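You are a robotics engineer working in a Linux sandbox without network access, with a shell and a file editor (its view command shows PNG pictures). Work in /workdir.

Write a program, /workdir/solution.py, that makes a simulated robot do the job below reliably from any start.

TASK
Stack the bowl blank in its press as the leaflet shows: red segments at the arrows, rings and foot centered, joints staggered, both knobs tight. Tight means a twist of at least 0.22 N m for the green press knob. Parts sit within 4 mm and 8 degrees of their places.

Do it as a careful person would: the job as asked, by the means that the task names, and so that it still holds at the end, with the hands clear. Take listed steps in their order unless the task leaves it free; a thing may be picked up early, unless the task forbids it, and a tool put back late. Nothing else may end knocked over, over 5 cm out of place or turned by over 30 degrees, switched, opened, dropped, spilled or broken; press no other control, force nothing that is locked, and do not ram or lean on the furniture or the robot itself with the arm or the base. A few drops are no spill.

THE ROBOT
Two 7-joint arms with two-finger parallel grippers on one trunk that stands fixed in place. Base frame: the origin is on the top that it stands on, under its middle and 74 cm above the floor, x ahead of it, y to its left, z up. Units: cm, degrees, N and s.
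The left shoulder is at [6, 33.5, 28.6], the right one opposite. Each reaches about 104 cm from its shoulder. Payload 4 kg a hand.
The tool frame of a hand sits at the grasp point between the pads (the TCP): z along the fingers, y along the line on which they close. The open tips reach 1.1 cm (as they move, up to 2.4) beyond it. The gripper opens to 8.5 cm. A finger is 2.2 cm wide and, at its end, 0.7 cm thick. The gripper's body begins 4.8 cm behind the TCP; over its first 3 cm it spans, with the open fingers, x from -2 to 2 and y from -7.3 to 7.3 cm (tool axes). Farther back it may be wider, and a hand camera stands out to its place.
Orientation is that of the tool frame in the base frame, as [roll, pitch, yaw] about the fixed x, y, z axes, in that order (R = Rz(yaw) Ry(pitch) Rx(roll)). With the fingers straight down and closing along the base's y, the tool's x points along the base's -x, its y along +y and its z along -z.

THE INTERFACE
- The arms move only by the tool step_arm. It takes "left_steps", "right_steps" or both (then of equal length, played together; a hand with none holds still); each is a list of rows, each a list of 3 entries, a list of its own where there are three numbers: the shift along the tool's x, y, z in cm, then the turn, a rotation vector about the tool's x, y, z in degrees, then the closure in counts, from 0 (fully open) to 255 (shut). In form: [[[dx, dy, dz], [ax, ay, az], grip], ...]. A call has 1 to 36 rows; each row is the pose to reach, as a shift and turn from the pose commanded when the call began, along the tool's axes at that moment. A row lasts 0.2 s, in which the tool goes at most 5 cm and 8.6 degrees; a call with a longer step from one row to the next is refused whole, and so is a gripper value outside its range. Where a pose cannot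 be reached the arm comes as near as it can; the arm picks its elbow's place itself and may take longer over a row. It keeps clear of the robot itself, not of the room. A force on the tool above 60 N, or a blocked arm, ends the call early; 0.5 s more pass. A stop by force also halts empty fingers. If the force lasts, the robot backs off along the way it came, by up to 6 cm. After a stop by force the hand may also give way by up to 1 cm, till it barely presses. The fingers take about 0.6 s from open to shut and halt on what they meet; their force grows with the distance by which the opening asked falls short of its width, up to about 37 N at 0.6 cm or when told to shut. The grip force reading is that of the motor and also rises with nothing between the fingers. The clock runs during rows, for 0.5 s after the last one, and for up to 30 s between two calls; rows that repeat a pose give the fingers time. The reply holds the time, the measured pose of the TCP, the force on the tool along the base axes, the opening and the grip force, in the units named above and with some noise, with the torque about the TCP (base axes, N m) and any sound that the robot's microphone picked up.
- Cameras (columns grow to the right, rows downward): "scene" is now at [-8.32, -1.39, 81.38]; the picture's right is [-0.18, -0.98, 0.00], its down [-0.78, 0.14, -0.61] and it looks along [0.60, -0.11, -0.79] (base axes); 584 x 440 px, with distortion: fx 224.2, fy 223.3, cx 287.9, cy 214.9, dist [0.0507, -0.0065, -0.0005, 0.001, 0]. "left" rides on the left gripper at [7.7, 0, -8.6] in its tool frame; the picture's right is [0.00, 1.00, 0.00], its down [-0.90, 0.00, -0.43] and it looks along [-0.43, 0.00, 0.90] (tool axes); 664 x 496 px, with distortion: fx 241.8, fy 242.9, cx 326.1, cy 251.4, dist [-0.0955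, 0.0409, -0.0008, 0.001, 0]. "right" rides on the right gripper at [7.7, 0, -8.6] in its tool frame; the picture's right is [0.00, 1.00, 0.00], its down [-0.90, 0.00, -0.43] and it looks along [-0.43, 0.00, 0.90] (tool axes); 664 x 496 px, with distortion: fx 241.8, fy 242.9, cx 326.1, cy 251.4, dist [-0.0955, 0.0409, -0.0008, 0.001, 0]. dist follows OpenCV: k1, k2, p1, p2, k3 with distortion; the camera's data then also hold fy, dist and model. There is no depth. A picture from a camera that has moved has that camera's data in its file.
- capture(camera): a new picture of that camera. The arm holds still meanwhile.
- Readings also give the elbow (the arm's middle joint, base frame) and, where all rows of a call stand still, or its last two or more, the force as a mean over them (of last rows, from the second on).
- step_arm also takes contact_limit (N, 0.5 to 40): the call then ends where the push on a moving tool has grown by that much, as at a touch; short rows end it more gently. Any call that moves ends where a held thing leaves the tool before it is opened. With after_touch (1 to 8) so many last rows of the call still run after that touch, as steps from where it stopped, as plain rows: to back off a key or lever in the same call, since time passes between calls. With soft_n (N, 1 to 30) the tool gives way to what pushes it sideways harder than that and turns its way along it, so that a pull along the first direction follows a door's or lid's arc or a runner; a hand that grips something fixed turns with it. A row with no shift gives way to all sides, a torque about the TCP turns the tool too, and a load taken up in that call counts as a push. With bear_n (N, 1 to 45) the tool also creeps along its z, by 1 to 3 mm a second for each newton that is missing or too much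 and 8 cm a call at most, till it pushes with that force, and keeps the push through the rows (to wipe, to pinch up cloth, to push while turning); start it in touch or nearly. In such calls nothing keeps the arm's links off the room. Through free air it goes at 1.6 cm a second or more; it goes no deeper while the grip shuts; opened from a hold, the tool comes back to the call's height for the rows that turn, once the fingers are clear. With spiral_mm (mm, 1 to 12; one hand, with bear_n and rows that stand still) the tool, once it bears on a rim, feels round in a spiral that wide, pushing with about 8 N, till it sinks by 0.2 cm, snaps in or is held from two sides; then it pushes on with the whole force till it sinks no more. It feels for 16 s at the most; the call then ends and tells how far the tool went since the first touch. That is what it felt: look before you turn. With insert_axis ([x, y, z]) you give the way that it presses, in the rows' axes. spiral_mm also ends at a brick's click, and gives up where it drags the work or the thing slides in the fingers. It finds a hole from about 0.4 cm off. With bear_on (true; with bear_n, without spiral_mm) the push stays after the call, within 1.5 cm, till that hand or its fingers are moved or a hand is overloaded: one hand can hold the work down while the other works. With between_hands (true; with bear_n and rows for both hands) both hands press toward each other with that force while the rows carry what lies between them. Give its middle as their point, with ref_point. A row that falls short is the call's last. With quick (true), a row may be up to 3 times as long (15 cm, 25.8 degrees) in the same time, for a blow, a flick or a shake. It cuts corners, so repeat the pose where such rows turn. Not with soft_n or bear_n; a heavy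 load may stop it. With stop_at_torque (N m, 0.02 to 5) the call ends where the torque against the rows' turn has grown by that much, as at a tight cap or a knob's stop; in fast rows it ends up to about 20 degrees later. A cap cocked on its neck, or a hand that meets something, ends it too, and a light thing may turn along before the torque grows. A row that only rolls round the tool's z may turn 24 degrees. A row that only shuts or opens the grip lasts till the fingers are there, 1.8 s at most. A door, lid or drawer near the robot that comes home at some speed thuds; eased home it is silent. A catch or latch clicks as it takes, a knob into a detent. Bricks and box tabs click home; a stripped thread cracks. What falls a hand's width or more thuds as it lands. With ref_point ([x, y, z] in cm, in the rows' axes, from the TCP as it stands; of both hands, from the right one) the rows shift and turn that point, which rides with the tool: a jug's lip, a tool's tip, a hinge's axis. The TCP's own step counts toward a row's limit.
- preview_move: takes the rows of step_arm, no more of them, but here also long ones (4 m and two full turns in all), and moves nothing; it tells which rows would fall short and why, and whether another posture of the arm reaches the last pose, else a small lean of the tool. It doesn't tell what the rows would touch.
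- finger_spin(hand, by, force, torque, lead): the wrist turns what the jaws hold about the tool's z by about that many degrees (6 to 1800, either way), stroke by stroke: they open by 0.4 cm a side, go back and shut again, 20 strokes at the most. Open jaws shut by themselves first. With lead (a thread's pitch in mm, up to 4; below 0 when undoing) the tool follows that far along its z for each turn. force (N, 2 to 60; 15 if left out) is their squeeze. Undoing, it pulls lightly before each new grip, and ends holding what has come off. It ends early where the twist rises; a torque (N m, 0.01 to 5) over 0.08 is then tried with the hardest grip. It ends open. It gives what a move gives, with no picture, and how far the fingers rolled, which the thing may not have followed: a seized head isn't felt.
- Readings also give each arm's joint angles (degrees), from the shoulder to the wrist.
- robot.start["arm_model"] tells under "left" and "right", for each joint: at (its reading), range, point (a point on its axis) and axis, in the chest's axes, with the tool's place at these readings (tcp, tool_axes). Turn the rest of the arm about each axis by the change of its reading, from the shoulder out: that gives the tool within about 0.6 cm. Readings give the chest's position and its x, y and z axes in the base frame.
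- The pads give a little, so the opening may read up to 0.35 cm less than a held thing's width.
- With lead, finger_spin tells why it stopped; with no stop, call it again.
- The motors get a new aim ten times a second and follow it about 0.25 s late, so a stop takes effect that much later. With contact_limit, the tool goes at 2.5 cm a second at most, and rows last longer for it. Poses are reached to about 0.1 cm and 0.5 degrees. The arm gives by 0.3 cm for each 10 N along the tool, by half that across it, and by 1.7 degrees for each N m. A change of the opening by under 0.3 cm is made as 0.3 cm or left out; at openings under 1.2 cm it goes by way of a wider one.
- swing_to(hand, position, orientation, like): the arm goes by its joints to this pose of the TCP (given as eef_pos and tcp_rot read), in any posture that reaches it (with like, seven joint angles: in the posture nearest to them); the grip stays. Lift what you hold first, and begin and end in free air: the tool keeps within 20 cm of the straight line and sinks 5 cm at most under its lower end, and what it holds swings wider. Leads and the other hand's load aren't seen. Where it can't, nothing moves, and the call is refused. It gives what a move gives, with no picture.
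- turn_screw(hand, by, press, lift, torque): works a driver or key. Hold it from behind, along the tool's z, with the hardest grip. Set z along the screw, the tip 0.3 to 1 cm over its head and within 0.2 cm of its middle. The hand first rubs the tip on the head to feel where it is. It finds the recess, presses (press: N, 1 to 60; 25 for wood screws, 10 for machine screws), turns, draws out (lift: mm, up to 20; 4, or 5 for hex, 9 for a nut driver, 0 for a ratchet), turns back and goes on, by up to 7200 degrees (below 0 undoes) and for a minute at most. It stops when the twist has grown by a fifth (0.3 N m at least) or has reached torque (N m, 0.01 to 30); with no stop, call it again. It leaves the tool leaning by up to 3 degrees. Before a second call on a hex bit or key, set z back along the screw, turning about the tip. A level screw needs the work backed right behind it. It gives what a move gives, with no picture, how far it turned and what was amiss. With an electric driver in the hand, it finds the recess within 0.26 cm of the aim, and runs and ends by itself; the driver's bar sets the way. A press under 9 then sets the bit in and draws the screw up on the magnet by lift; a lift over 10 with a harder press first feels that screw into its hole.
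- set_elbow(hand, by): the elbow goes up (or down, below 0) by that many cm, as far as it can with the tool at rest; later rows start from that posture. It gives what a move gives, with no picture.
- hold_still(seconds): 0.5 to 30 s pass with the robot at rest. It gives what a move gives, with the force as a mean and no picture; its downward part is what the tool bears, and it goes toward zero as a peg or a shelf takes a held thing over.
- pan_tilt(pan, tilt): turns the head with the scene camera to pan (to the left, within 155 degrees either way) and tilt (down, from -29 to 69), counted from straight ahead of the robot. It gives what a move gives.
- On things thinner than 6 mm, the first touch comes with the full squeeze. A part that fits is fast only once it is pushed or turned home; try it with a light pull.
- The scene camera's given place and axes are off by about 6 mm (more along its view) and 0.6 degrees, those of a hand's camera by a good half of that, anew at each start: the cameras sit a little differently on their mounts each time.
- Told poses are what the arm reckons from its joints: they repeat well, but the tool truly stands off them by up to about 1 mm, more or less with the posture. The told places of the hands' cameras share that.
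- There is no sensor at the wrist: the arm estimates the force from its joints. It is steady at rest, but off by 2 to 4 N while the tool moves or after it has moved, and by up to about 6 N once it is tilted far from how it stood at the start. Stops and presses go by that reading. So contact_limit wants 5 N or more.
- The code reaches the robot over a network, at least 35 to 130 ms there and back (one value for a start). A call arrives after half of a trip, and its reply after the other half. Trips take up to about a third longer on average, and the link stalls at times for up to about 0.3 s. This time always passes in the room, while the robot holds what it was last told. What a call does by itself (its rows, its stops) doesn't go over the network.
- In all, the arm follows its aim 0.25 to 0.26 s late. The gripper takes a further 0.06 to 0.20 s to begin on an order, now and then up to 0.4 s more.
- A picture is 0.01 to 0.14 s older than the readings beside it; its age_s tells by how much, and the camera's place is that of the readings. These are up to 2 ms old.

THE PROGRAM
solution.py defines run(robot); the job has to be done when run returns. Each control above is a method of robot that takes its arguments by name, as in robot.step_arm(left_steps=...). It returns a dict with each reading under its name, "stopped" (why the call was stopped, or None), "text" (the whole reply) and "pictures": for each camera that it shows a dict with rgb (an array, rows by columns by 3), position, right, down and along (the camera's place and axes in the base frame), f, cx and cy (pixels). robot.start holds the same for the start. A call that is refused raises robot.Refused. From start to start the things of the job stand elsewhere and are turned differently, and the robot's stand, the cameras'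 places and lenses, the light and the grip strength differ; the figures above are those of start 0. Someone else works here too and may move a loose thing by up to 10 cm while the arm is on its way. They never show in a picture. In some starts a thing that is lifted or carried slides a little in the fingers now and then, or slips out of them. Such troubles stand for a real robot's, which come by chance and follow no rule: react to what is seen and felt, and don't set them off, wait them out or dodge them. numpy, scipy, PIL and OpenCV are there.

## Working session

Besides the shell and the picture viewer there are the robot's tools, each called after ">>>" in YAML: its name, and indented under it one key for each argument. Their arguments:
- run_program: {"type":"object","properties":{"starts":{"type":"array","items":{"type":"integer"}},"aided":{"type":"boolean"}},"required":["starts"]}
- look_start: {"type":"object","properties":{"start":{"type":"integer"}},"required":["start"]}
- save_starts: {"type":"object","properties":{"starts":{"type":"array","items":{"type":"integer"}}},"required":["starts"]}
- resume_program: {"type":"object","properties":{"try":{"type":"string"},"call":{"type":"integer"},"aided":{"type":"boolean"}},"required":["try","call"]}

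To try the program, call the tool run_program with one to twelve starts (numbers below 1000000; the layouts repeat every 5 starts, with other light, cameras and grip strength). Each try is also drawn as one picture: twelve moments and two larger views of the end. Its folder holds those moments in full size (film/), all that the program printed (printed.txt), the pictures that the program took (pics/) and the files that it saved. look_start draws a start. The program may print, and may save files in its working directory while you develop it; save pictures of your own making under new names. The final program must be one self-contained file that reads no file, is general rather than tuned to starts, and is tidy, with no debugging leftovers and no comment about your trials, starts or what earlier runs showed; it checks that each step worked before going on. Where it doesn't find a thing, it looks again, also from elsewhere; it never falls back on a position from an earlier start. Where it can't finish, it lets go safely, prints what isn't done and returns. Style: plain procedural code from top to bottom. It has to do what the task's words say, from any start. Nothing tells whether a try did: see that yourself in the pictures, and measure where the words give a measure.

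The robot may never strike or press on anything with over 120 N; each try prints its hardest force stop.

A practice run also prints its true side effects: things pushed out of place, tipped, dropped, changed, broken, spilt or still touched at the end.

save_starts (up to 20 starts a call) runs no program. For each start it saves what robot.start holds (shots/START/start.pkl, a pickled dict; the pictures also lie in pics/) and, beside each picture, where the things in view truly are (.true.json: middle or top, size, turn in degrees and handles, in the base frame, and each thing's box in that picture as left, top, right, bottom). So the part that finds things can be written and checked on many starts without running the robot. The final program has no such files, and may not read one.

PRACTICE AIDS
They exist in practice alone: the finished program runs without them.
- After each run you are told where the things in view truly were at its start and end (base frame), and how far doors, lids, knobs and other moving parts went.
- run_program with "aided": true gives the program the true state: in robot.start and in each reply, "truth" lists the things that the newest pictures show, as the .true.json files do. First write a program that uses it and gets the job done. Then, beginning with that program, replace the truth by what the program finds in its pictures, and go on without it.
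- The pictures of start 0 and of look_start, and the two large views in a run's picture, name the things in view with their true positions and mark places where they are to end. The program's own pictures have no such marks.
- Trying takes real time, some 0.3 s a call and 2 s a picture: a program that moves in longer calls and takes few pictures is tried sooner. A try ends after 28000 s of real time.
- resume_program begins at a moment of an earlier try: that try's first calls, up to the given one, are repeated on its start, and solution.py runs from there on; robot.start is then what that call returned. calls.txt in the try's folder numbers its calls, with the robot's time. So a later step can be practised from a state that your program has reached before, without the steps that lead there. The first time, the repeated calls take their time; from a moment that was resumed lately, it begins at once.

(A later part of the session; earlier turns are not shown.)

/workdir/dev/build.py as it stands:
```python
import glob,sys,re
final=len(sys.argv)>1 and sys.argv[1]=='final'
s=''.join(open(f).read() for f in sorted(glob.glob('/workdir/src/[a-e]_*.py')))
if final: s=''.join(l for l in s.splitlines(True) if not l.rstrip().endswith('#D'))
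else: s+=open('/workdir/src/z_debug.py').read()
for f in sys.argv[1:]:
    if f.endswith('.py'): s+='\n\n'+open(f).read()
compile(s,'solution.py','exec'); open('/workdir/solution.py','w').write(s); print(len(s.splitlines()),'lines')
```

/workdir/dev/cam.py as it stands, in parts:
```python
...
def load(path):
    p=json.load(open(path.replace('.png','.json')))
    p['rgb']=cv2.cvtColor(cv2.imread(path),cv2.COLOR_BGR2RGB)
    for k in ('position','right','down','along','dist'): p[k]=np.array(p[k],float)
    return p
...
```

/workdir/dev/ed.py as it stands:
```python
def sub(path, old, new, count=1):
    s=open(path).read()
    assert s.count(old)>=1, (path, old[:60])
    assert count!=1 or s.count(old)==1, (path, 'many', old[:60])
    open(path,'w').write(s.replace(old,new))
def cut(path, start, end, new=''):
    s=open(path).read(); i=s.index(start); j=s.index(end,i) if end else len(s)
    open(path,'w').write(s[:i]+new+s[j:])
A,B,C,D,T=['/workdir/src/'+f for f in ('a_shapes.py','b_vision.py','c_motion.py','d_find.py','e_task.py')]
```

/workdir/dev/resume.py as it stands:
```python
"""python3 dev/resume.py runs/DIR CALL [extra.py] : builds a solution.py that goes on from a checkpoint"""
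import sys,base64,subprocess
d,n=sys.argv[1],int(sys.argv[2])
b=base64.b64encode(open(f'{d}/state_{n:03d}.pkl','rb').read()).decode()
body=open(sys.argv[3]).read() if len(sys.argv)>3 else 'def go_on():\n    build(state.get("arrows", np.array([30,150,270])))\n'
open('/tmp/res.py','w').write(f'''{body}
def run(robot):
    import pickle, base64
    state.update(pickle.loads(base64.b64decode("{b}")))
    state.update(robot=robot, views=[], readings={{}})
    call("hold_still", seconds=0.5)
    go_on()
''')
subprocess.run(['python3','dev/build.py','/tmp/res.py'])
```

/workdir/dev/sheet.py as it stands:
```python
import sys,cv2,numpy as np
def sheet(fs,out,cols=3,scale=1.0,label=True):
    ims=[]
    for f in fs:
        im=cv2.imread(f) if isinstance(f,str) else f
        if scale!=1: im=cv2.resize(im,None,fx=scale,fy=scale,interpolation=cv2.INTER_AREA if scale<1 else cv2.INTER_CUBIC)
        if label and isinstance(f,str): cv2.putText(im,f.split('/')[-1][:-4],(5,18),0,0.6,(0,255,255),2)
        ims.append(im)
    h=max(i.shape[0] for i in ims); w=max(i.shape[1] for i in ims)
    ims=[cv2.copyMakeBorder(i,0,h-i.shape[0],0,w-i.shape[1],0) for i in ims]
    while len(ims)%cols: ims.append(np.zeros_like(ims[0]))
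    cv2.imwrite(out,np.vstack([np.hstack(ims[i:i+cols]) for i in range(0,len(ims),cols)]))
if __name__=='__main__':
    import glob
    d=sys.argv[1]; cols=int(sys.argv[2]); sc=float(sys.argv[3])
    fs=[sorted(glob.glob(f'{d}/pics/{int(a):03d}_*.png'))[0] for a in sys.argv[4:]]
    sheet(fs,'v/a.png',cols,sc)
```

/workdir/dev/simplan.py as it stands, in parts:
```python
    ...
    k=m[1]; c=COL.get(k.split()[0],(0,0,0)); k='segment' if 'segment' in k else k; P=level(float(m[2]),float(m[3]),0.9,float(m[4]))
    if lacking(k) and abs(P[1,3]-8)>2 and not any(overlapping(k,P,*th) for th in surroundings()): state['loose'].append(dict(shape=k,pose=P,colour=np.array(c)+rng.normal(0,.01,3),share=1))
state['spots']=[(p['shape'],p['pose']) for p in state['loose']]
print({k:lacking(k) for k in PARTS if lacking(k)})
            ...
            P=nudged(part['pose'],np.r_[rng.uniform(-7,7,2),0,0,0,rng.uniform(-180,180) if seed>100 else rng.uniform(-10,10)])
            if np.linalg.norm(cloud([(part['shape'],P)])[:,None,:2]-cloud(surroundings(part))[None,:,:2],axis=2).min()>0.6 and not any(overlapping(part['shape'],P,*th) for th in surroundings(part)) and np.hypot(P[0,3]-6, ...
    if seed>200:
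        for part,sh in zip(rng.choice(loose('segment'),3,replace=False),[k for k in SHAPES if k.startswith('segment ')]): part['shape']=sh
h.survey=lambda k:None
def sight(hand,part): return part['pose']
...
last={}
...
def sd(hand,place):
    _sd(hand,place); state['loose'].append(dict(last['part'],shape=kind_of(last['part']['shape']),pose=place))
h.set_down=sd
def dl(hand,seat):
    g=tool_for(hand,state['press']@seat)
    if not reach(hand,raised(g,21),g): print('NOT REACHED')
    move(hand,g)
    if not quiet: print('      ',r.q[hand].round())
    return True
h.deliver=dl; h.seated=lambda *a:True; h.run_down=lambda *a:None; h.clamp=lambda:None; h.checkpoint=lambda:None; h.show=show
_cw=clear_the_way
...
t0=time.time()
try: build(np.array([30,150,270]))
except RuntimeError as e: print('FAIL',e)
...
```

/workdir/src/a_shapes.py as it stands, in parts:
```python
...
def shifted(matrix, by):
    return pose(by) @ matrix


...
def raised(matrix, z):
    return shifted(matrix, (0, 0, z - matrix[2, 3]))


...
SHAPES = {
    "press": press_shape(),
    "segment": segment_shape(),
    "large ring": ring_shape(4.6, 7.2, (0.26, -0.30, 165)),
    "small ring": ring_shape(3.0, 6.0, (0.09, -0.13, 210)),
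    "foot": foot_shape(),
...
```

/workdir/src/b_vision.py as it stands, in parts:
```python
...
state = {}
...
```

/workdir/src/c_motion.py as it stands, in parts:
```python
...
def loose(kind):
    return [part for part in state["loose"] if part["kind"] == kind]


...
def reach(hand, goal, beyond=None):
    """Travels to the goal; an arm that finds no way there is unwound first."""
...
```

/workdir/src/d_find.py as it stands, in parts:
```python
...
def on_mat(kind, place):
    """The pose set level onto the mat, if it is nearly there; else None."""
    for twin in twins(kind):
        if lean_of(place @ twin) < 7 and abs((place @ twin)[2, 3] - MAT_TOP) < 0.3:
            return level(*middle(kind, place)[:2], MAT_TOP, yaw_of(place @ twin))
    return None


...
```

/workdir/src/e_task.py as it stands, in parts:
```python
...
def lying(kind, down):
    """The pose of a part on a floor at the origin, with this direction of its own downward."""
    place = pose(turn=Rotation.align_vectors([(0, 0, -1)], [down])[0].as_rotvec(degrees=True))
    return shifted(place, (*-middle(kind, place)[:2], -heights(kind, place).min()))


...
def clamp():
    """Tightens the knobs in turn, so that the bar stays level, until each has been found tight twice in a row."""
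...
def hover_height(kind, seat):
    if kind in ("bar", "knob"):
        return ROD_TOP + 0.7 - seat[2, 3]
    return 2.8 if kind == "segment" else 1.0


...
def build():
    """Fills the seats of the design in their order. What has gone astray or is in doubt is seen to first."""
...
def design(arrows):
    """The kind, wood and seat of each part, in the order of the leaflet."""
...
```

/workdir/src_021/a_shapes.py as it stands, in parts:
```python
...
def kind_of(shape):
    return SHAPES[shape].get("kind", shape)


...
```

```bash
cd /workdir && cat dev/h.py && PYTHONPATH=dev python3 - <<'E'
from ed import *
P='/workdir/dev/simplan.py'
sub(P,"dict(shape=k,pose=P,colour=np.array(c)+rng.normal(0,.01,3),share=1)","dict(kind=k,pose=P,colour=np.array(c)+rng.normal(0,.01,3),share=1,astray=False)")
s=open(P).read()
s=s.replace("p['shape']","p['kind']").replace("part['shape'],P","part['kind'],P")
s=s.replace("""        for part,sh in zip(rng.choice(loose('segment'),3,replace=False),[k for k in SHAPES if k.startswith('segment ')]): part['shape']=sh
""","""        for part,down in zip(rng.choice(loose('segment'),3,replace=False),[(1,0,0),(-1,0,0),(-0.26,0.97,0)]): part['pose']=part['pose']@lying('segment',down); part['astray']=True
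        part=loose('knob')[0]; part['pose']=part['pose']@lying('knob',[(0,0,1),(0.87,0,-0.5)][seed%2]); part['astray']=True
""")
s=s.replace("state['loose'].append(dict(last['part'],shape=kind_of(last['part']['shape']),pose=place))","k=last['part']['kind']; up=on_mat(k,place); state['loose'].append(dict(last['part'],pose=place if up is None else up,astray=up is None))")
s=s.replace("h.seated=lambda *a:True","h.sits=lambda *a:True; h.look=lambda *a:None")
s=s.replace("if not reach(hand,raised(g,21),g)","if not reach(hand,shifted(g,(0,0,hover_height(state['held'][hand]['kind'],seat)+1.5)),g)")
s=s.replace("try: build(np.array([30,150,270]))","state['design']=design(np.array([30,150,270]))\ntry: build()")
open(P,'w').write(s)
sub('/workdir/dev/resume.py','''    build(state.get("arrows", np.array([30,150,270])))\\n''','''    build()\\n    clamp()\\n''')
E
python3 dev/build.py; cd dev; time python3 simplan.py 1 0 2>&1 | cut -c1-260 | head -70
```

```text
import sys,glob,json,pickle,time,importlib,os
sys.path.insert(0,'/workdir/dev'); sys.path.insert(0,'/workdir')
import numpy as np, cv2
np.set_printoptions(suppress=True,precision=2,linewidth=200)
exec(''.join(open(f).read() for f in sorted(glob.glob('/workdir/src/[a-e]_*.py'))))
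from sheet import sheet
from cam import load
def init(start):
    state.clear(); state.update({'camera on tool':{},'mount':{h:np.eye(4) for h in('left','right')},'tint':{h:np.zeros(3) for h in('left','right')}})
    for h in ('left','right'):
        T=pose(start[h+'_eef_pos']); T[:3,:3]=Rotation.from_euler('xyz',start[h+'_tcp_rot'],degrees=True).as_matrix()
        state['camera on tool'][h]=inverse(T)@make_view(h,start['pictures'][h],8.5)['told']
def shot(n):
    s=pickle.load(open(f'/workdir/shots/{n}/start.pkl','rb')); init(s)
    return s,json.load(open(f'/workdir/shots/{n}/pics/000_scene.true.json'))['things']
def V(run,n,width=8.5):
    f=glob.glob(f'/workdir/runs/{run:03d}_*/pics/{n:03d}_*.png')[0]
    return make_view(f.split('_')[-1][:-4],load(f),width)
def log(*a): print(*a)
def draw(view,items,sc=2,others=(),hand=False,crop=None,held=False):
    im=cv2.resize(np.clip(view['image'][...,::-1],0,255).astype(np.uint8),None,fx=sc,fy=sc,interpolation=cv2.INTER_CUBIC)
    P=[]
    for kind,place in items:
        e=visible_edges(view,kind,place,others); uv=project(view,mapped(place,e[:,:3])); P.append(uv)
        for q in (uv+0.5)*sc-0.5: cv2.circle(im,tuple((q*16).astype(int).tolist()),int(12+3*sc),(255,255,0),-1,cv2.LINE_AA,4)
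    if hand:
        for c in hand_corners(view['width'])[:-2]:
            uv=project(view,mapped(view['tool'],c)); cv2.polylines(im,[cv2.convexHull(((uv+.5)*sc).astype(np.int32))],True,(0,255,0),1)
    if crop and P and len(np.vstack(P)):
        P=np.vstack(P); lo=np.maximum((P.min(0)-crop)*sc,0).astype(int); hi=((P.max(0)+crop)*sc).astype(int); im=im[lo[1]:hi[1],lo[0]:hi[0]]
    return im
def show(T): return '(%.2f %.2f %.2f | yaw %.1f lean %.1f)'%(*T[:3,3],yaw_of(T),lean_of(T))
SH=[0,1,2,3,4,6,7,8,9,10,11,12,13,14,17,18,19]
1828 lines
{}
  try segment (32.27 -25.43 0.90 | yaw -47.2 lean 0.0) (42.84 9.78 2.10 | yaw 72.0 lean 0.0) left 5 cost 0.2 2.2 further 2.3
  try segment (27.71 -11.50 0.90 | yaw 136.1 lean 0.0) (42.84 9.78 2.10 | yaw 72.0 lean 0.0) left 6 cost 0.3 2.3 further 0.5
  travel right cost 12.3 turn -195 True 0 28 [-24.  22. -13.  74.   5.  85.  -3.] 
PLAN segment (27.71 -11.50 0.90 | yaw 136.1 lean 0.0) (42.84 9.78 2.10 | yaw 72.0 lean 0.0) left 6 1.3 cost 0.3 2.3 further 0.5 2
  travel left cost 0.4 turn 226 False 0 41 [  82.   50.   12.   86.   10.   55. -126.] 
  travel left cost 1.6 turn -64 True 0 29 [ 45.  32.  11. 129.  23.   1. -41.] [ 8  8  9  9  9 13 16 20 20 20 20 20 20 20 20 20 20 20 20 19 16 13 12 10 10 10 10 10 10]
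       [ 45.  32.  11. 129.  23.   1. -41.]
  try segment (22.77 -25.61 0.90 | yaw 135.3 lean 0.0) (34.34 2.13 2.10 | yaw -168.0 lean 0.0) left 0 cost 0.2 1.5 further 6.5
  try segment (22.77 -25.61 0.90 | yaw 135.3 lean 0.0) (34.34 2.13 2.10 | yaw -168.0 lean 0.0) left 1 cost 0.2 1.1 further 0.8
PLAN segment (22.77 -25.61 0.90 | yaw 135.3 lean 0.0) (34.34 2.13 2.10 | yaw -168.0 lean 0.0) left 1 1.3 cost 0.2 1.1 further 0.8 2
  travel left cost 1.3 turn -117 True 31 37 [ 55.  53. -17.  80.  -8.  41.  76.] 
  travel left cost 1.8 turn 57 True 0 29 [ 23.  34. -19. 128. -31.   5.  70.] [ 8  8  9  9  9  9  9  9 12 15 18 18 18 18 18 18 18 18 19 20 20 20 19 16 13 10 10 10 10]
       [ 24.  34. -19. 128. -31.   5.  70.]
  try segment (32.27 -25.43 0.90 | yaw -47.2 lean 0.0) (45.22 -1.40 2.10 | yaw -48.0 lean 0.0) left 5 cost 0.3 0.1 further 0.0
PLAN segment (32.27 -25.43 0.90 | yaw -47.2 lean 0.0) (45.22 -1.40 2.10 | yaw -48.0 lean 0.0) left 5 1.3 cost 0.3 0.1 further 0.0 1
  travel left cost 1.0 turn -59 False 0 23 [ 42.  61. -20.  69. -17.  51.  96.] 
  travel left cost 0.4 turn -1 False 0 11 [ 14.  55. -20.  80. -13.  58. 119.] [ 8  8  8  8  8  8  8  8  8 10 10]
       [ 14.  55. -20.  80. -13.  59. 119.]
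  try segment (18.13 -20.89 0.90 | yaw 138.3 lean 0.0) (47.26 4.87 2.10 | yaw 12.0 lean 0.0) left 0 cost 0.0 2.2 further 0.0
  try segment (27.46 -30.30 0.90 | yaw 131.4 lean 0.0) (47.26 4.87 2.10 | yaw 12.0 lean 0.0) left 0 cost 0.5 2.2 further 1.9
  try segment (18.13 -20.89 0.90 | yaw 138.3 lean 0.0) (47.26 4.87 2.10 | yaw 12.0 lean 0.0) left 1 cost 0.6 1.1 further 0.5
PLAN segment (18.13 -20.89 0.90 | yaw 138.3 lean 0.0) (47.26 4.87 2.10 | yaw 12.0 lean 0.0) left 1 1.3 cost 0.6 1.1 further 0.5 3
  travel left cost 0.5 turn 6 False 0 18 [ 56.  47. -18.  96. -10.  30.  73.] 
  travel left cost 1.8 turn 234 False 47 47 [  47.   53.   10.   75.    4.   68. -144.] [ 8  8  8  8  9 10 10 13 16 19 19 19 19 19 19 19 19 19 19 19 19 19 19 19 19 17 17 17 17 17 17 17 17 17 17 17 16 16 16 16 16 16 13 10 10 10 10]
       [  47.   53.   10.   75.    4.   68. -144.]
  try segment (32.40 -16.20 0.90 | yaw 138.2 lean 0.0) (38.76 -2.78 2.10 | yaw -108.0 lean 0.0) left 3 cost 0.3 0.2 further 1.5
PLAN segment (32.40 -16.20 0.90 | yaw 138.2 lean 0.0) (38.76 -2.78 2.10 | yaw -108.0 lean 0.0) left 3 1.3 cost 0.3 0.2 further 1.5 1
  travel left cost 1.4 turn -234 True 24 44 [ 48.  53. -25.  81.  26.  52.  52.] 
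  travel left cost 0.5 turn 114 False 0 23 [ 48.  42.   1.  98.  -1.  41. -29.] [ 8  8 10 13 13 14 14 14 13 13 13 13 13 13 13 13 13 13 13 13 10 10 10]
       [ 48.  42.   1.  98.  -1.  41. -29.]
  try segment (27.46 -30.30 0.90 | yaw 131.4 lean 0.0) (36.38 8.40 2.10 | yaw 132.0 lean 0.0) left 0 cost 0.7 0.2 further 0.0
PLAN segment (27.46 -30.30 0.90 | yaw 131.4 lean 0.0) (36.38 8.40 2.10 | yaw 132.0 lean 0.0) left 0 1.3 cost 0.7 0.2 further 0.0 1
  travel left cost 1.8 turn -121 False 29 32 [ 54.  61.  -8.  65. -28.  53.  98.] 
  travel left cost 0.6 turn 1 False 0 23 [ 12.  43.  -8. 107. -27.  49. 140.] [ 8  8  8  8  8 10 12 12 14 16 16 18 19 19 19 19 19 19 16 13 10 10 10]
       [ 12.  43.  -8. 106. -27.  49. 140.]
  try segment (22.86 -35.01 0.90 | yaw -42.5 lean 0.0) (35.90 -0.92 2.10 | yaw -138.0 lean 0.0) right 9 cost 2.2 2.9 further 19.4
  try segment (18.06 -30.27 0.90 | yaw -41.2 lean 0.0) (35.90 -0.92 2.10 | yaw -138.0 lean 0.0) right 9 cost 4.7 2.9 further 37.4
  try segment (37.02 -20.84 0.90 | yaw 138.3 lean 0.0) (35.90 -0.92 2.10 | yaw -138.0 lean 0.0) right 4 cost 2.9 2.7 further 16.7
  try segment (27.66 -20.88 0.90 | yaw -46.8 lean 0.0) (35.90 -0.92 2.10 | yaw -138.0 lean 0.0) right 9 cost 3.6 2.9 further 35.2
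  try segment (13.49 -25.61 0.90 | yaw -48.7 lean 0.0) (35.90 -0.92 2.10 | yaw -138.0 lean 0.0) right 9 cost 6.6 2.9 further 137.9
  travel left cost 1.6 turn 153 True 37 37 [  2.  22.  27.  74. -10.  86.   9.] 
PLAN segment (37.02 -20.84 0.90 | yaw 138.3 lean 0.0) (35.90 -0.92 2.10 | yaw -138.0 lean 0.0) right 4 1.3 cost 2.9 2.7 further 16.7 5
  travel right cost 4.1 turn -117 False 0 30 [  34.   54.    3.   90.    9.   75. -168.] 
  travel right cost 11.6 turn 84 True 0 33 [  76.   51.    7.   95.   34.   60. -142.] [ 9  9  9  9  9  9  9  9 10 12 14 14 16 19 19 19 19 17 17 17 17 17 17 14 14 14 14 14 13 13 13 13 10]
       [  76.   51.    7.   95.   34.   60. -142.]
  try segment (22.86 -35.01 0.90 | yaw -42.5 lean 0.0) (45.70 7.92 2.10 | yaw 42.0 lean 0.0) right 9 cost 2.1 2.9 further 6.4
  try segment (18.06 -30.27 0.90 | yaw -41.2 lean 0.0) (45.70 7.92 2.10 | yaw 42.0 lean 0.0) right 9 cost 4.6 2.9 further 11.7
  try segment (13.49 -25.61 0.90 | yaw -48.7 lean 0.0) (45.70 7.92 2.10 | yaw 42.0 lean 0.0) right 9 cost 6.5 2.9 further 29.4
  try segment (27.66 -20.88 0.90 | yaw -46.8 lean 0.0) (45.70 7.92 2.10 | yaw 42.0 lean 0.0) right 9 cost 3.6 2.9 further 11.2
  try segment (13.49 -25.61 0.90 | yaw -48.7 lean 0.0) (45.70 7.92 2.10 | yaw 42.0 lean 0.0) left 9 cost 2.2 5.5 further 134.5
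  try segment (22.86 -35.01 0.90 | yaw -42.5 lean 0.0) (45.70 7.92 2.10 | yaw 42.0 lean 0.0) left 9 cost 0.3 5.5 further 27.0
  try segment (18.06 -30.27 0.90 | yaw -41.2 lean 0.0) (45.70 7.92 2.10 | yaw 42.0 lean 0.0) left 9 cost 1.5 5.5 further 16.9
  try segment (27.66 -20.88 0.90 | yaw -46.8 lean 0.0) (45.70 7.92 2.10 | yaw 42.0 lean 0.0) left 9 cost 0.3 5.5 further 42.4
PLAN segment (22.86 -35.01 0.90 | yaw -42.5 lean 0.0) (45.70 7.92 2.10 | yaw 42.0 lean 0.0) right 9 1.3 cost 2.1 2.9 further 6.4 8
  travel right cost 3.8 turn -84 True 0 37 [  39.   45.   22.  129.    4.   44. -155.] 
  travel right cost 5.1 turn 85 False 0 30 [  69.   62.    8.   66.   31.   72. -127.] [ 8  8  8  8  8  8 10 11 11 13 13 13 13 13 13 13 13 13 13 13 13 13 13 13 13 13 13 13 13 10]
       [  69.   62.    8.   66.   31.   72. -127.]
  try segment (13.49 -25.61 0.90 | yaw -48.7 lean 0.0) (39.43 9.96 2.10 | yaw 102.0 lean 0.0) left 5 cost 2.7 0.8 further 30.4
  try segment (13.49 -25.61 0.90 | yaw -48.7 lean 0.0) (42.17 -2.96 2.10 | yaw -78.0 lean 0.0) left 5 cost 2.7 1.1 further 27.9
  try segment (13.49 -25.61 0.90 | yaw -48.7 lean 0.0) (39.43 9.96 2.10 | yaw 102.0 lean 0.0) left 9 cost 2.2 2.7 further 37.6
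  try segment (13.49 -25.61 0.90 | yaw -48.7 lean 0.0) (39.43 9.96 2.10 | yaw 102.0 lean 0.0) right 5 cost 9.0 0.6 further 26.4
  try segment (13.49 -25.61 0.90 | yaw -48.7 lean 0.0) (39.43 9.96 2.10 | yaw 102.0 lean 0.0) right 9 cost 6.5 1.9 further 176.4
  try segment (13.49 -25.61 0.90 | yaw -48.7 lean 0.0) (42.17 -2.96 2.10 | yaw -78.0 lean 0.0) left 9 cost 2.2 4.6 further 32.1
  try segment (13.49 -25.61 0.90 | yaw -48.7 lean 0.0) (42.17 -2.96 2.10 | yaw -78.0 lean 0.0) right 5 cost 9.0 3.8 further 26.2
  try segment (13.49 -25.61 0.90 | yaw -48.7 lean 0.0) (47.08 1.46 2.10 | yaw -18.0 lean 0.0) left 6 cost 11.2 0.2 further 21.9
  try segment (13.49 -25.61 0.90 | yaw -48.7 lean 0.0) (39.43 9.96 2.10 | yaw 102.0 lean 0.0) left 6 cost 11.2 0.0 further 22.5
  try segment (13.49 -25.61 0.90 | yaw -48.7 lean 0.0) (34.52 5.54 2.10 | yaw 162.0 lean 0.0) left 6 cost 11.2 0.1 further 22.4
  try segment (13.49 -25.61 0.90 | yaw -48.7 lean 0.0) (42.17 -2.96 2.10 | yaw -78.0 lean 0.0) left 6 cost 11.2 0.4 further 22.0
  travel right cost 0.6 turn 33 False 0 27 [-12.  21.   6.  75.  -2.  85.   3.] 
real	1m2.480s
user	1m2.580s
sys	0m0.084s
```

```bash
cd /workdir && python3 - <<'E'
import json
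for n in range(5):
    t=json.load(open(f'/workdir/shots/{n}/pics/000_scene.true.json'))['things']
    print(n)
    for x in t:
        if 'segment' in x['name']: continue
        print('  ',x['name'],x.get('centre') or x.get('top'),x.get('size'),x.get('yaw'))
E
cd dev; python3 - <<'E'
from h import *
ims=[cv2.imread(f'/workdir/shots/{n}/pics/000_scene.png') for n in range(5)]
ims=[cv2.resize(i[100:360,110:470],None,fx=1.6,fy=1.6,interpolation=cv2.INTER_CUBIC) for i in ims]+[None]
ims[-1]=ims[0]*0
cv2.imwrite('/workdir/v/a.png',np.vstack([np.hstack(ims[:3]),np.hstack(ims[3:])]))
E
```

```text
0
   bowl press [41.1, 3.7, 7.1] [27.0, 20.0, 14.1] 48.0
   large glued ring [67.0, 13.2, 1.8] [14.4, 14.4, 1.8] 42.0
   small glued ring [56.3, 25.3, 1.8] [12.0, 12.0, 1.8] 52.0
   bowl foot [20.2, -6.7, 2.3] [8.8, 8.8, 2.8] 45.0
1
   bowl press [40.8, 3.5, 7.1] [27.0, 20.0, 14.1] 42.0
   large glued ring [67.8, 14.5, 1.8] [14.4, 14.4, 1.8] 47.0
   small glued ring [56.2, 25.6, 1.8] [12.0, 12.0, 1.8] 57.0
   bowl foot [20.1, -6.7, 2.3] [8.8, 8.8, 2.8] 45.0
2
   bowl press [43.6, 1.6, 7.1] [27.0, 20.0, 14.1] 43.0
   large glued ring [66.5, 18.0, 1.8] [14.4, 14.4, 1.8] 38.0
   small glued ring [56.5, 30.6, 1.8] [12.0, 12.0, 1.8] 48.0
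   bowl foot [21.2, -7.8, 2.3] [8.8, 8.8, 2.8] 44.0
3
   bowl press [42.7, 3.2, 7.1] [27.0, 20.0, 14.1] 40.0
   large glued ring [67.2, 15.2, 1.8] [14.4, 14.4, 1.8] 38.0
   small glued ring [57.2, 27.8, 1.8] [12.0, 12.0, 1.8] 48.0
   bowl foot [20.2, -6.7, 2.3] [8.8, 8.8, 2.8] 45.0
4
   bowl press [42.7, 3.6, 7.1] [27.0, 20.0, 14.1] 43.0
   large glued ring [66.8, 14.3, 1.8] [14.4, 14.4, 1.8] 45.0
   small glued ring [55.4, 25.7, 1.8] [12.0, 12.0, 1.8] 55.0
   bowl foot [20.2, -6.7, 2.3] [8.8, 8.8, 2.8] 45.0
```

View /workdir/v/a.png

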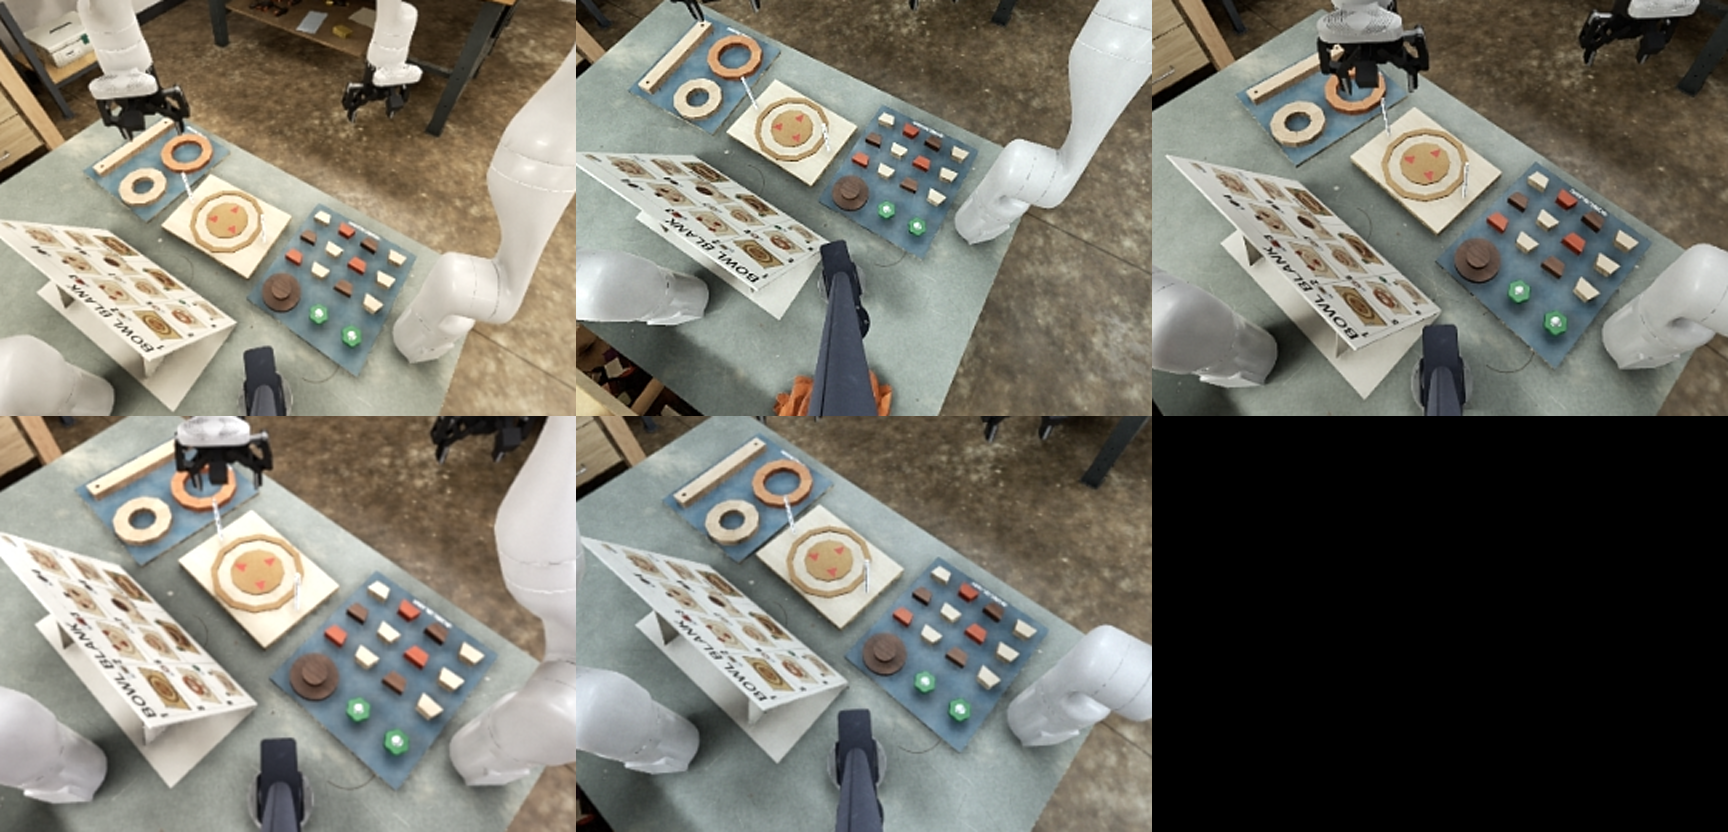

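```bash
cd /workdir/dev; (timeout 500 python3 simplan.py 2 201 q 2>&1 | cut -c1-200 | tail -25) & (timeout 500 python3 simplan.py 3 202 q 2>&1 | cut -c1-200 | tail -25 > /tmp/s2.txt); wait; cat /tmp/s2.txt
```

```text
{}
NOTE move aside segment (24.07 -25.93 2.57 | yaw 149.3 lean 90.0) 3 [(0, 0, -1)] True
NOTE set down segment (37.82 -22.20 0.90 | yaw -133.0 lean 0.0)
NOTE move aside knob (12.08 -15.07 1.71 | yaw 94.9 lean 60.1) 4 [(0, 0, -1)] True
NOTE set down knob (14.12 -14.55 0.90 | yaw 13.6 lean 0.0)
NOTE move aside segment (42.99 -17.39 2.10 | yaw -174.3 lean 90.0) 2 [(0, 0, -1)] True
NOTE set down segment (23.51 -26.88 0.90 | yaw 134.3 lean 0.0)
NOTE move aside segment (27.39 -30.82 2.10 | yaw 130.2 lean 90.0) 2 [(0, 0, -1)] True
NOTE set down segment (28.10 -31.66 0.90 | yaw -49.8 lean 0.0)
2 201 worst 12.1 lowest elbow 42.1 placed 18 t 101
{'knob': 2, 'bar': 1}
Traceback (most recent call last):
  File "/workdir/dev/simplan.py", line 50, in <module>
    part=loose('knob')[0]; part['pose']=part['pose']@lying('knob',[(0,0,1),(0.87,0,-0.5)][seed%2]); part['astray']=True
         ~~~~~~~~~~~~~^^^
IndexError: list index out of range
```

>>> run_program:
  starts: [4,14,24,1]

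```text
start 4: the program ran to its end; ended at 991 s after 589 calls; force stops 0; side effects: none; picture: runs/023_start4/film.png
truly, at the start (base frame, cm): bowl press middle [42.7, 3.6, 7.1], turned 43.0 degrees; red segment middle [23.1, -25.6, 2.0], turned 135.0 degrees; pale segment middle [23.0, -35.0, 2.0], turned -42.0 degrees; dark segment middle [18.4, -20.9, 2.0], turned 139.0 degrees; pale segment middle [37.2, -20.8, 2.0], turned 138.0 degrees; red segment middle [27.9, -11.4, 2.0], turned 136.0 degrees; pale segment middle [27.8, -20.9, 2.0], turned -47.0 degrees; dark segment middle [27.7, -30.3, 2.0], turned 131.0 degrees; pale segment middle [13.7, -25.7, 2.0], turned -49.0 degrees; red segment middle [32.5, -25.5, 2.0], turned -47.0 degrees; pale segment middle [23.1, -16.2, 2.0], turned -44.0 degrees; dark segment middle [32.5, -16.1, 2.0], turned 138.0 degrees; pale segment middle [18.3, -30.3, 2.0], turned -41.0 degrees; large glued ring middle [66.8, 14.3, 1.8], turned 45.0 degrees; small glued ring middle [55.4, 25.7, 1.8], turned 55.0 degrees; bowl foot middle [20.2, -6.7, 2.3], turned 45.0 degrees
truly, at the end (base frame, cm): bowl press middle [42.6, 4.3, 7.1], turned 45.0 degrees; red segment middle [36.2, 2.7, 3.2], turned -165.0 degrees; dark segment middle [49.0, 5.9, 3.2], turned 15.0 degrees; pale segment middle [37.9, -0.3, 3.2], turned -135.0 degrees; red segment middle [44.4, 10.6, 3.2], turned 75.0 degrees; pale segment middle [36.2, 6.1, 3.2], turned 165.0 degrees; dark segment middle [38.0, 9.0, 3.2], turned 135.0 degrees; pale segment middle [41.0, 10.7, 3.2], turned 105.0 degrees; red segment middle [47.3, -0.3, 3.2], turned -45.0 degrees; pale segment middle [44.3, -2.1, 3.2], turned -75.0 degrees;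 dark segment middle [40.8, -2.0, 3.2], turned -105.0 degrees; pale segment middle [49.0, 2.6, 3.2], turned -15.0 degrees; large glued ring middle [42.6, 4.3, 5.2], turned 30.0 degrees; small glued ring middle [42.6, 4.3, 7.0], turned 45.0 degrees; bowl foot middle [42.6, 4.3, 9.3], turned 32.0 degrees; press bar middle [42.6, 4.4, 11.8], turned -135.0 degrees
NOTE put failed segment (0, 0)
NOTE put failed segment (0.1, 0)
NOTE slid segment 1.00 [-0.   -0.    0.27] [0.   0.08 0.02]
NOTE put failed segment (0, 0)
NOTE slid large ring 1.00 [-0.    0.03  0.38] [0.32 0.38 0.05]
NOTE slid small ring 1.00 [ 0.1  -0.08 -0.1 ] [-0.1  -0.   -0.16]
NOTE slid bar 0.90 [-0.17  0.03  0.66] [-0.11 -0.81  0.23]
NOTE press again (42.61 4.22 -0.03 | yaw 45.8 lean 0.0) 1.00
NOTE slid knob 0.93 [ 0.07  0.01 -0.27] [-0.06  0.1   0.06]
The blank is stacked and both knobs are tight.
NOTE travel short left cost 0.6

start 14: the program ran to its end; ended at 1202 s after 695 calls; force stops 0; side effects: none; picture: runs/023_start14/film.png
truly, at the start (base frame, cm): bowl press middle [42.7, 3.6, 7.1], turned 43.0 degrees; red segment middle [23.1, -25.6, 2.0], turned 135.0 degrees; pale segment middle [23.0, -35.0, 2.0], turned -42.0 degrees; dark segment middle [18.4, -20.9, 2.0], turned 139.0 degrees; pale segment middle [37.2, -20.8, 2.0], turned 138.0 degrees; red segment middle [27.9, -11.4, 2.0], turned 136.0 degrees; pale segment middle [27.8, -20.9, 2.0], turned -47.0 degrees; dark segment middle [27.7, -30.3, 2.0], turned 131.0 degrees; pale segment middle [13.7, -25.7, 2.0], turned -49.0 degrees; red segment middle [32.5, -25.5, 2.0], turned -47.0 degrees; pale segment middle [23.1, -16.2, 2.0], turned -44.0 degrees; dark segment middle [32.5, -16.1, 2.0], turned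 138.0 degrees; pale segment middle [18.3, -30.3, 2.0], turned -41.0 degrees; large glued ring middle [66.8, 14.3, 1.8], turned 45.0 degrees; small glued ring middle [55.4, 25.7, 1.8], turned 55.0 degrees; bowl foot middle [20.2, -6.7, 2.3], turned 45.0 degrees
truly, at the end (base frame, cm): bowl press middle [43.8, 3.1, 7.1], turned 34.0 degrees; red segment middle [37.2, 2.6, 3.2], turned -176.0 degrees; pale segment middle [38.4, -0.6, 3.2], turned -146.0 degrees; pale segment middle [37.9, 6.0, 3.2], turned 154.0 degrees; dark segment middle [40.1, 8.6, 3.2], turned 124.0 degrees; pale segment middle [43.3, 9.7, 3.2], turned 94.0 degrees; red segment middle [47.6, -2.4, 3.2], turned -56.0 degrees; pale segment middle [44.4, -3.5, 3.2], turned -86.0 degrees; dark segment middle [41.0, -2.9, 3.2], turned -116.0 degrees; pale segment middle [49.7, 0.2, 3.2], turned -26.0 degrees; large glued ring middle [44.6, 1.4, 5.2], turned 14.0 degrees; small glued ring middle [43.8, 3.2, 7.0], turned 34.0 degrees; bowl foot middle [43.9, 3.1, 9.3], turned 51.0 degrees; press bar middle [43.8, 3.0, 11.8], turned -146.0 degrees; green press knob middle [34.3, -3.3, 14.4], turned -70.0 degrees; green press knob middle [53.4, 9.5, 14.4], turned 26.0 degrees
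NOTE not there segment (18.41 -20.99 0.90 | yaw 138.8 lean 0.0)
NOTE slid segment 1.00 [-0.06  0.04  0.3 ] [ 0.04  2.75 -0.01]
NOTE travel short left cost 0.3 stopped in row 13 (left hand): the held thing left the tool; the commanded pose is now the measured one
NOTE LOST segment (40.81 -2.90 13.23 | yaw -95.2 lean 179.8)
NOTE rummaged segment (40.71 -3.00 2.81 | yaw 160.2 lean 0.9) [40.72 -3.01  3.91] 0.91 True
NOTE move aside segment (40.71 -3.00 2.81 | yaw 160.2 lean 0.9) 6 [(0, 0, -1)] True
NOTE set down segment (32.46 -16.04 0.90 | yaw 168.4 lean 0.0)
NOTE review 4 []
NOTE put failed segment (0, 0)
NOTE put failed segment (0.1, 0)
NOTE slid segment 1.00 [ 0.1  -0.03 -0.14] [-0.05 -0.    0.02]
NOTE slid segment 1.00 [0.09 0.01 0.13] [-0.04  0.52 -0.  ]
NOTE slid small ring 0.56 [-0.31  0.13  1.56] [ 0.26 -0.27  0.04]
NOTE press again (43.55 2.11 0.01 | yaw 36.4 lean 0.1) 0.95
NOTE press again (43.35 3.18 -0.04 | yaw 40.9 lean 0.0) 0.85
NOTE slid knob 0.92 [ 0.05  0.02 -0.26] [-0.08  1.52 -0.06]
NOTE press again (44.05 3.11 0.02 | yaw 36.0 lean 0.1) 0.80
The blank is stacked and both knobs are tight.
NOTE travel short left cost 0.3

start 24: the program ran to its end; ended at 1085 s after 582 calls; force stops 0; side effects: none; picture: runs/023_start24/film.png
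truly, at the start (base frame, cm): bowl press middle [42.7, 3.6, 7.1], turned 43.0 degrees; red segment middle [23.1, -25.6, 2.0], turned 135.0 degrees; pale segment middle [23.0, -35.0, 2.0], turned -42.0 degrees; dark segment middle [18.4, -20.9, 2.0], turned 139.0 degrees; pale segment middle [37.2, -20.8, 2.0], turned 138.0 degrees; red segment middle [27.9, -11.4, 2.0], turned 136.0 degrees; pale segment middle [27.8, -20.9, 2.0], turned -47.0 degrees; dark segment middle [27.7, -30.3, 2.0], turned 131.0 degrees; pale segment middle [13.7, -25.7, 2.0], turned -49.0 degrees; red segment middle [32.5, -25.5, 2.0], turned -47.0 degrees; pale segment middle [23.1, -16.2, 2.0], turned -44.0 degrees; dark segment middle [32.5, -16.1, 2.0], turned 138.0 degrees; pale segment middle [18.3, -30.3, 2.0], turned -41.0 degrees; large glued ring middle [66.8, 14.3, 1.8], turned 45.0 degrees; small glued ring middle [55.4, 25.7, 1.8], turned 55.0 degrees; bowl foot middle [20.2, -6.7, 2.3], turned 45.0 degrees
truly, at the end (base frame, cm): bowl press middle [42.7, 3.8, 7.1], turned 41.0 degrees; red segment middle [36.2, 2.6, 3.2], turned -169.0 degrees; dark segment middle [49.1, 5.0, 3.2], turned 11.0 degrees; pale segment middle [37.7, -0.5, 3.2], turned -139.0 degrees; red segment middle [44.7, 10.0, 3.2], turned 71.0 degrees; pale segment middle [36.4, 6.0, 3.2], turned 161.0 degrees; dark segment middle [38.4, 8.8, 3.2], turned 131.0 degrees; pale segment middle [41.4, 10.3, 3.2], turned 101.0 degrees; red segment middle [47.1, -1.2, 3.2], turned -49.0 degrees; pale segment middle [44.0, -2.6, 3.2], turned -79.0 degrees; dark segment middle [40.6, -2.4, 3.2], turned -109.0 degrees; pale segment middle [48.9, 1.7, 3.2], turned -19.0 degrees; large glued ring middle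 [42.6, 3.7, 5.2], turned 26.0 degrees; small glued ring middle [42.7, 3.8, 7.0], turned 41.0 degrees; bowl foot middle [42.7, 3.9, 9.3], turned 58.0 degrees; press bar middle [42.6, 3.9, 11.8], turned -139.0 degrees
NOTE not there segment (27.80 -11.51 0.90 | yaw 135.5 lean 0.0)
NOTE slid segment 0.97 [-0.17  0.01  0.12] [-0.03  2.85  0.04]
NOTE move aside segment (24.79 -11.16 0.90 | yaw 132.0 lean 0.0) 4 [(0, 0, -1)] True
NOTE set down segment (27.80 -11.51 0.90 | yaw -164.5 lean 0.0)
NOTE slid segment 1.00 [-0.06  0.   -0.04] [-0.02 -0.44  0.  ]
NOTE slid bar 1.00 [-0.15  0.    0.23] [-0.01  0.16  0.09]
NOTE slid knob 0.89 [-0.03  0.01  0.82] [ 0.02  0.11 -0.02]
NOTE travel short left cost 0.6 
The blank is stacked and both knobs are tight.
NOTE travel short left cost 0.8

start 1: the program ran to its end; ended at 1177 s after 700 calls; force stops 0; side effects: none; picture: runs/023_start1/film.png
truly, at the start (base frame, cm): bowl press middle [40.8, 3.5, 7.1], turned 42.0 degrees; red segment middle [23.0, -25.6, 2.0], turned 135.0 degrees; pale segment middle [22.9, -35.0, 2.0], turned -42.0 degrees; dark segment middle [18.3, -20.9, 2.0], turned 139.0 degrees; pale segment middle [37.1, -20.8, 2.0], turned 138.0 degrees; red segment middle [27.8, -11.4, 2.0], turned 136.0 degrees; pale segment middle [27.7, -20.8, 2.0], turned -47.0 degrees; dark segment middle [27.6, -30.2, 2.0], turned 131.0 degrees; pale segment middle [13.6, -25.6, 2.0], turned -49.0 degrees; red segment middle [32.4, -25.5, 2.0], turned -47.0 degrees; pale segment middle [23.0, -16.2, 2.0], turned -44.0 degrees; dark segment middle [32.5, -16.1, 2.0], turned 138.0 degrees; pale segment middle [18.2, -30.3, 2.0], turned -41.0 degrees; large glued ring middle [67.8, 14.5, 1.8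], turned 47.0 degrees; small glued ring middle [56.2, 25.6, 1.8], turned 57.0 degrees; bowl foot middle [20.1, -6.7, 2.3], turned 45.0 degrees
truly, at the end (base frame, cm): bowl press middle [39.6, 2.7, 7.1], turned 39.0 degrees; dark segment middle [46.1, 3.8, 3.2], turned 9.0 degrees; pale segment middle [34.4, -1.5, 3.2], turned -141.0 degrees; red segment middle [33.1, 1.6, 3.2], turned -171.0 degrees; pale segment middle [33.5, 5.0, 3.2], turned 159.0 degrees; dark segment middle [35.5, 7.8, 3.2], turned 129.0 degrees; red segment middle [43.8, -2.3, 3.2], turned -51.0 degrees; pale segment middle [45.8, 0.4, 3.2], turned -21.0 degrees; dark segment middle [37.2, -3.5, 3.2], turned -111.0 degrees; pale segment middle [40.7, -3.8, 3.2], turned -81.0 degrees; large glued ring middle [39.7, 2.7, 5.2], turned 24.0 degrees; small glued ring middle [39.7, 2.7, 7.0], turned 69.0 degrees; bowl foot middle [39.6, 2.7, 9.3], turned 64.0 degrees; press bar middle [39.5, 2.7, 11.8], turned -141.0 degrees; green press knob middle [30.6, -4.6, 14.4], turned -84.0 degrees; green press knob middle [48.5, 9.9, 14.4], turned 53.0 degrees
NOTE not there segment (22.75 -25.64 0.90 | yaw 135.4 lean 0.0)
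NOTE grasp failed segment  3.32
NOTE grasp failed segment  3.32
NOTE move aside segment (21.74 -22.74 0.90 | yaw 137.6 lean 0.0) 4 [(0, 0, -1)] True
NOTE set down segment (27.66 -11.50 0.90 | yaw -164.3 lean 0.0)
NOTE put failed segment (0, 0)
NOTE put failed segment (0.1, 0)
NOTE travel short left cost 0.9 
NOTE slid bar 0.25 [-0.92 -0.03  1.7 ] [ 0.1   0.02 -0.28]
NOTE slid bar 0.46 [0.31 0.06 1.68] [  0.2  -14.06  -0.24]
NOTE set down bar (72.14 29.66 0.90 | yaw -43.5 lean 0.0)
NOTE travel short left cost 0.7 
NOTE slid bar 0.49 [ 0.73 -0.04 -0.65] [-0.34  0.15  0.42]
NOTE slid bar 0.98 [-0.26  0.02 -0.05] [-0.05  6.98  0.13]
NOTE put failed bar (0, 0)
NOTE put failed bar (0.1, 0)
NOTE put failed bar (-0.1, 0)
NOTE put failed bar (0, 0.1)
NOTE put failed bar (0, -0.1)
NOTE set down bar (72.14 29.63 0.90 | yaw -43.6 lean 0.0)
NOTE slid bar 0.43 [ 0.6   0.07 -0.15] [ 0.26  0.22 -0.38]
NOTE slid bar 0.87 [-0.26  0.02  0.01] [-0.04  7.75  0.16]
NOTE slid knob 0.91 [ 0.03  0.02 -0.19] [-0.2   0.38  0.09]
NOTE slid knob 0.89 [ 0.09  0.02 -0.21] [-0.13  0.15  0.09]
The blank is stacked and both knobs are tight.
NOTE travel short left cost 0.9
```

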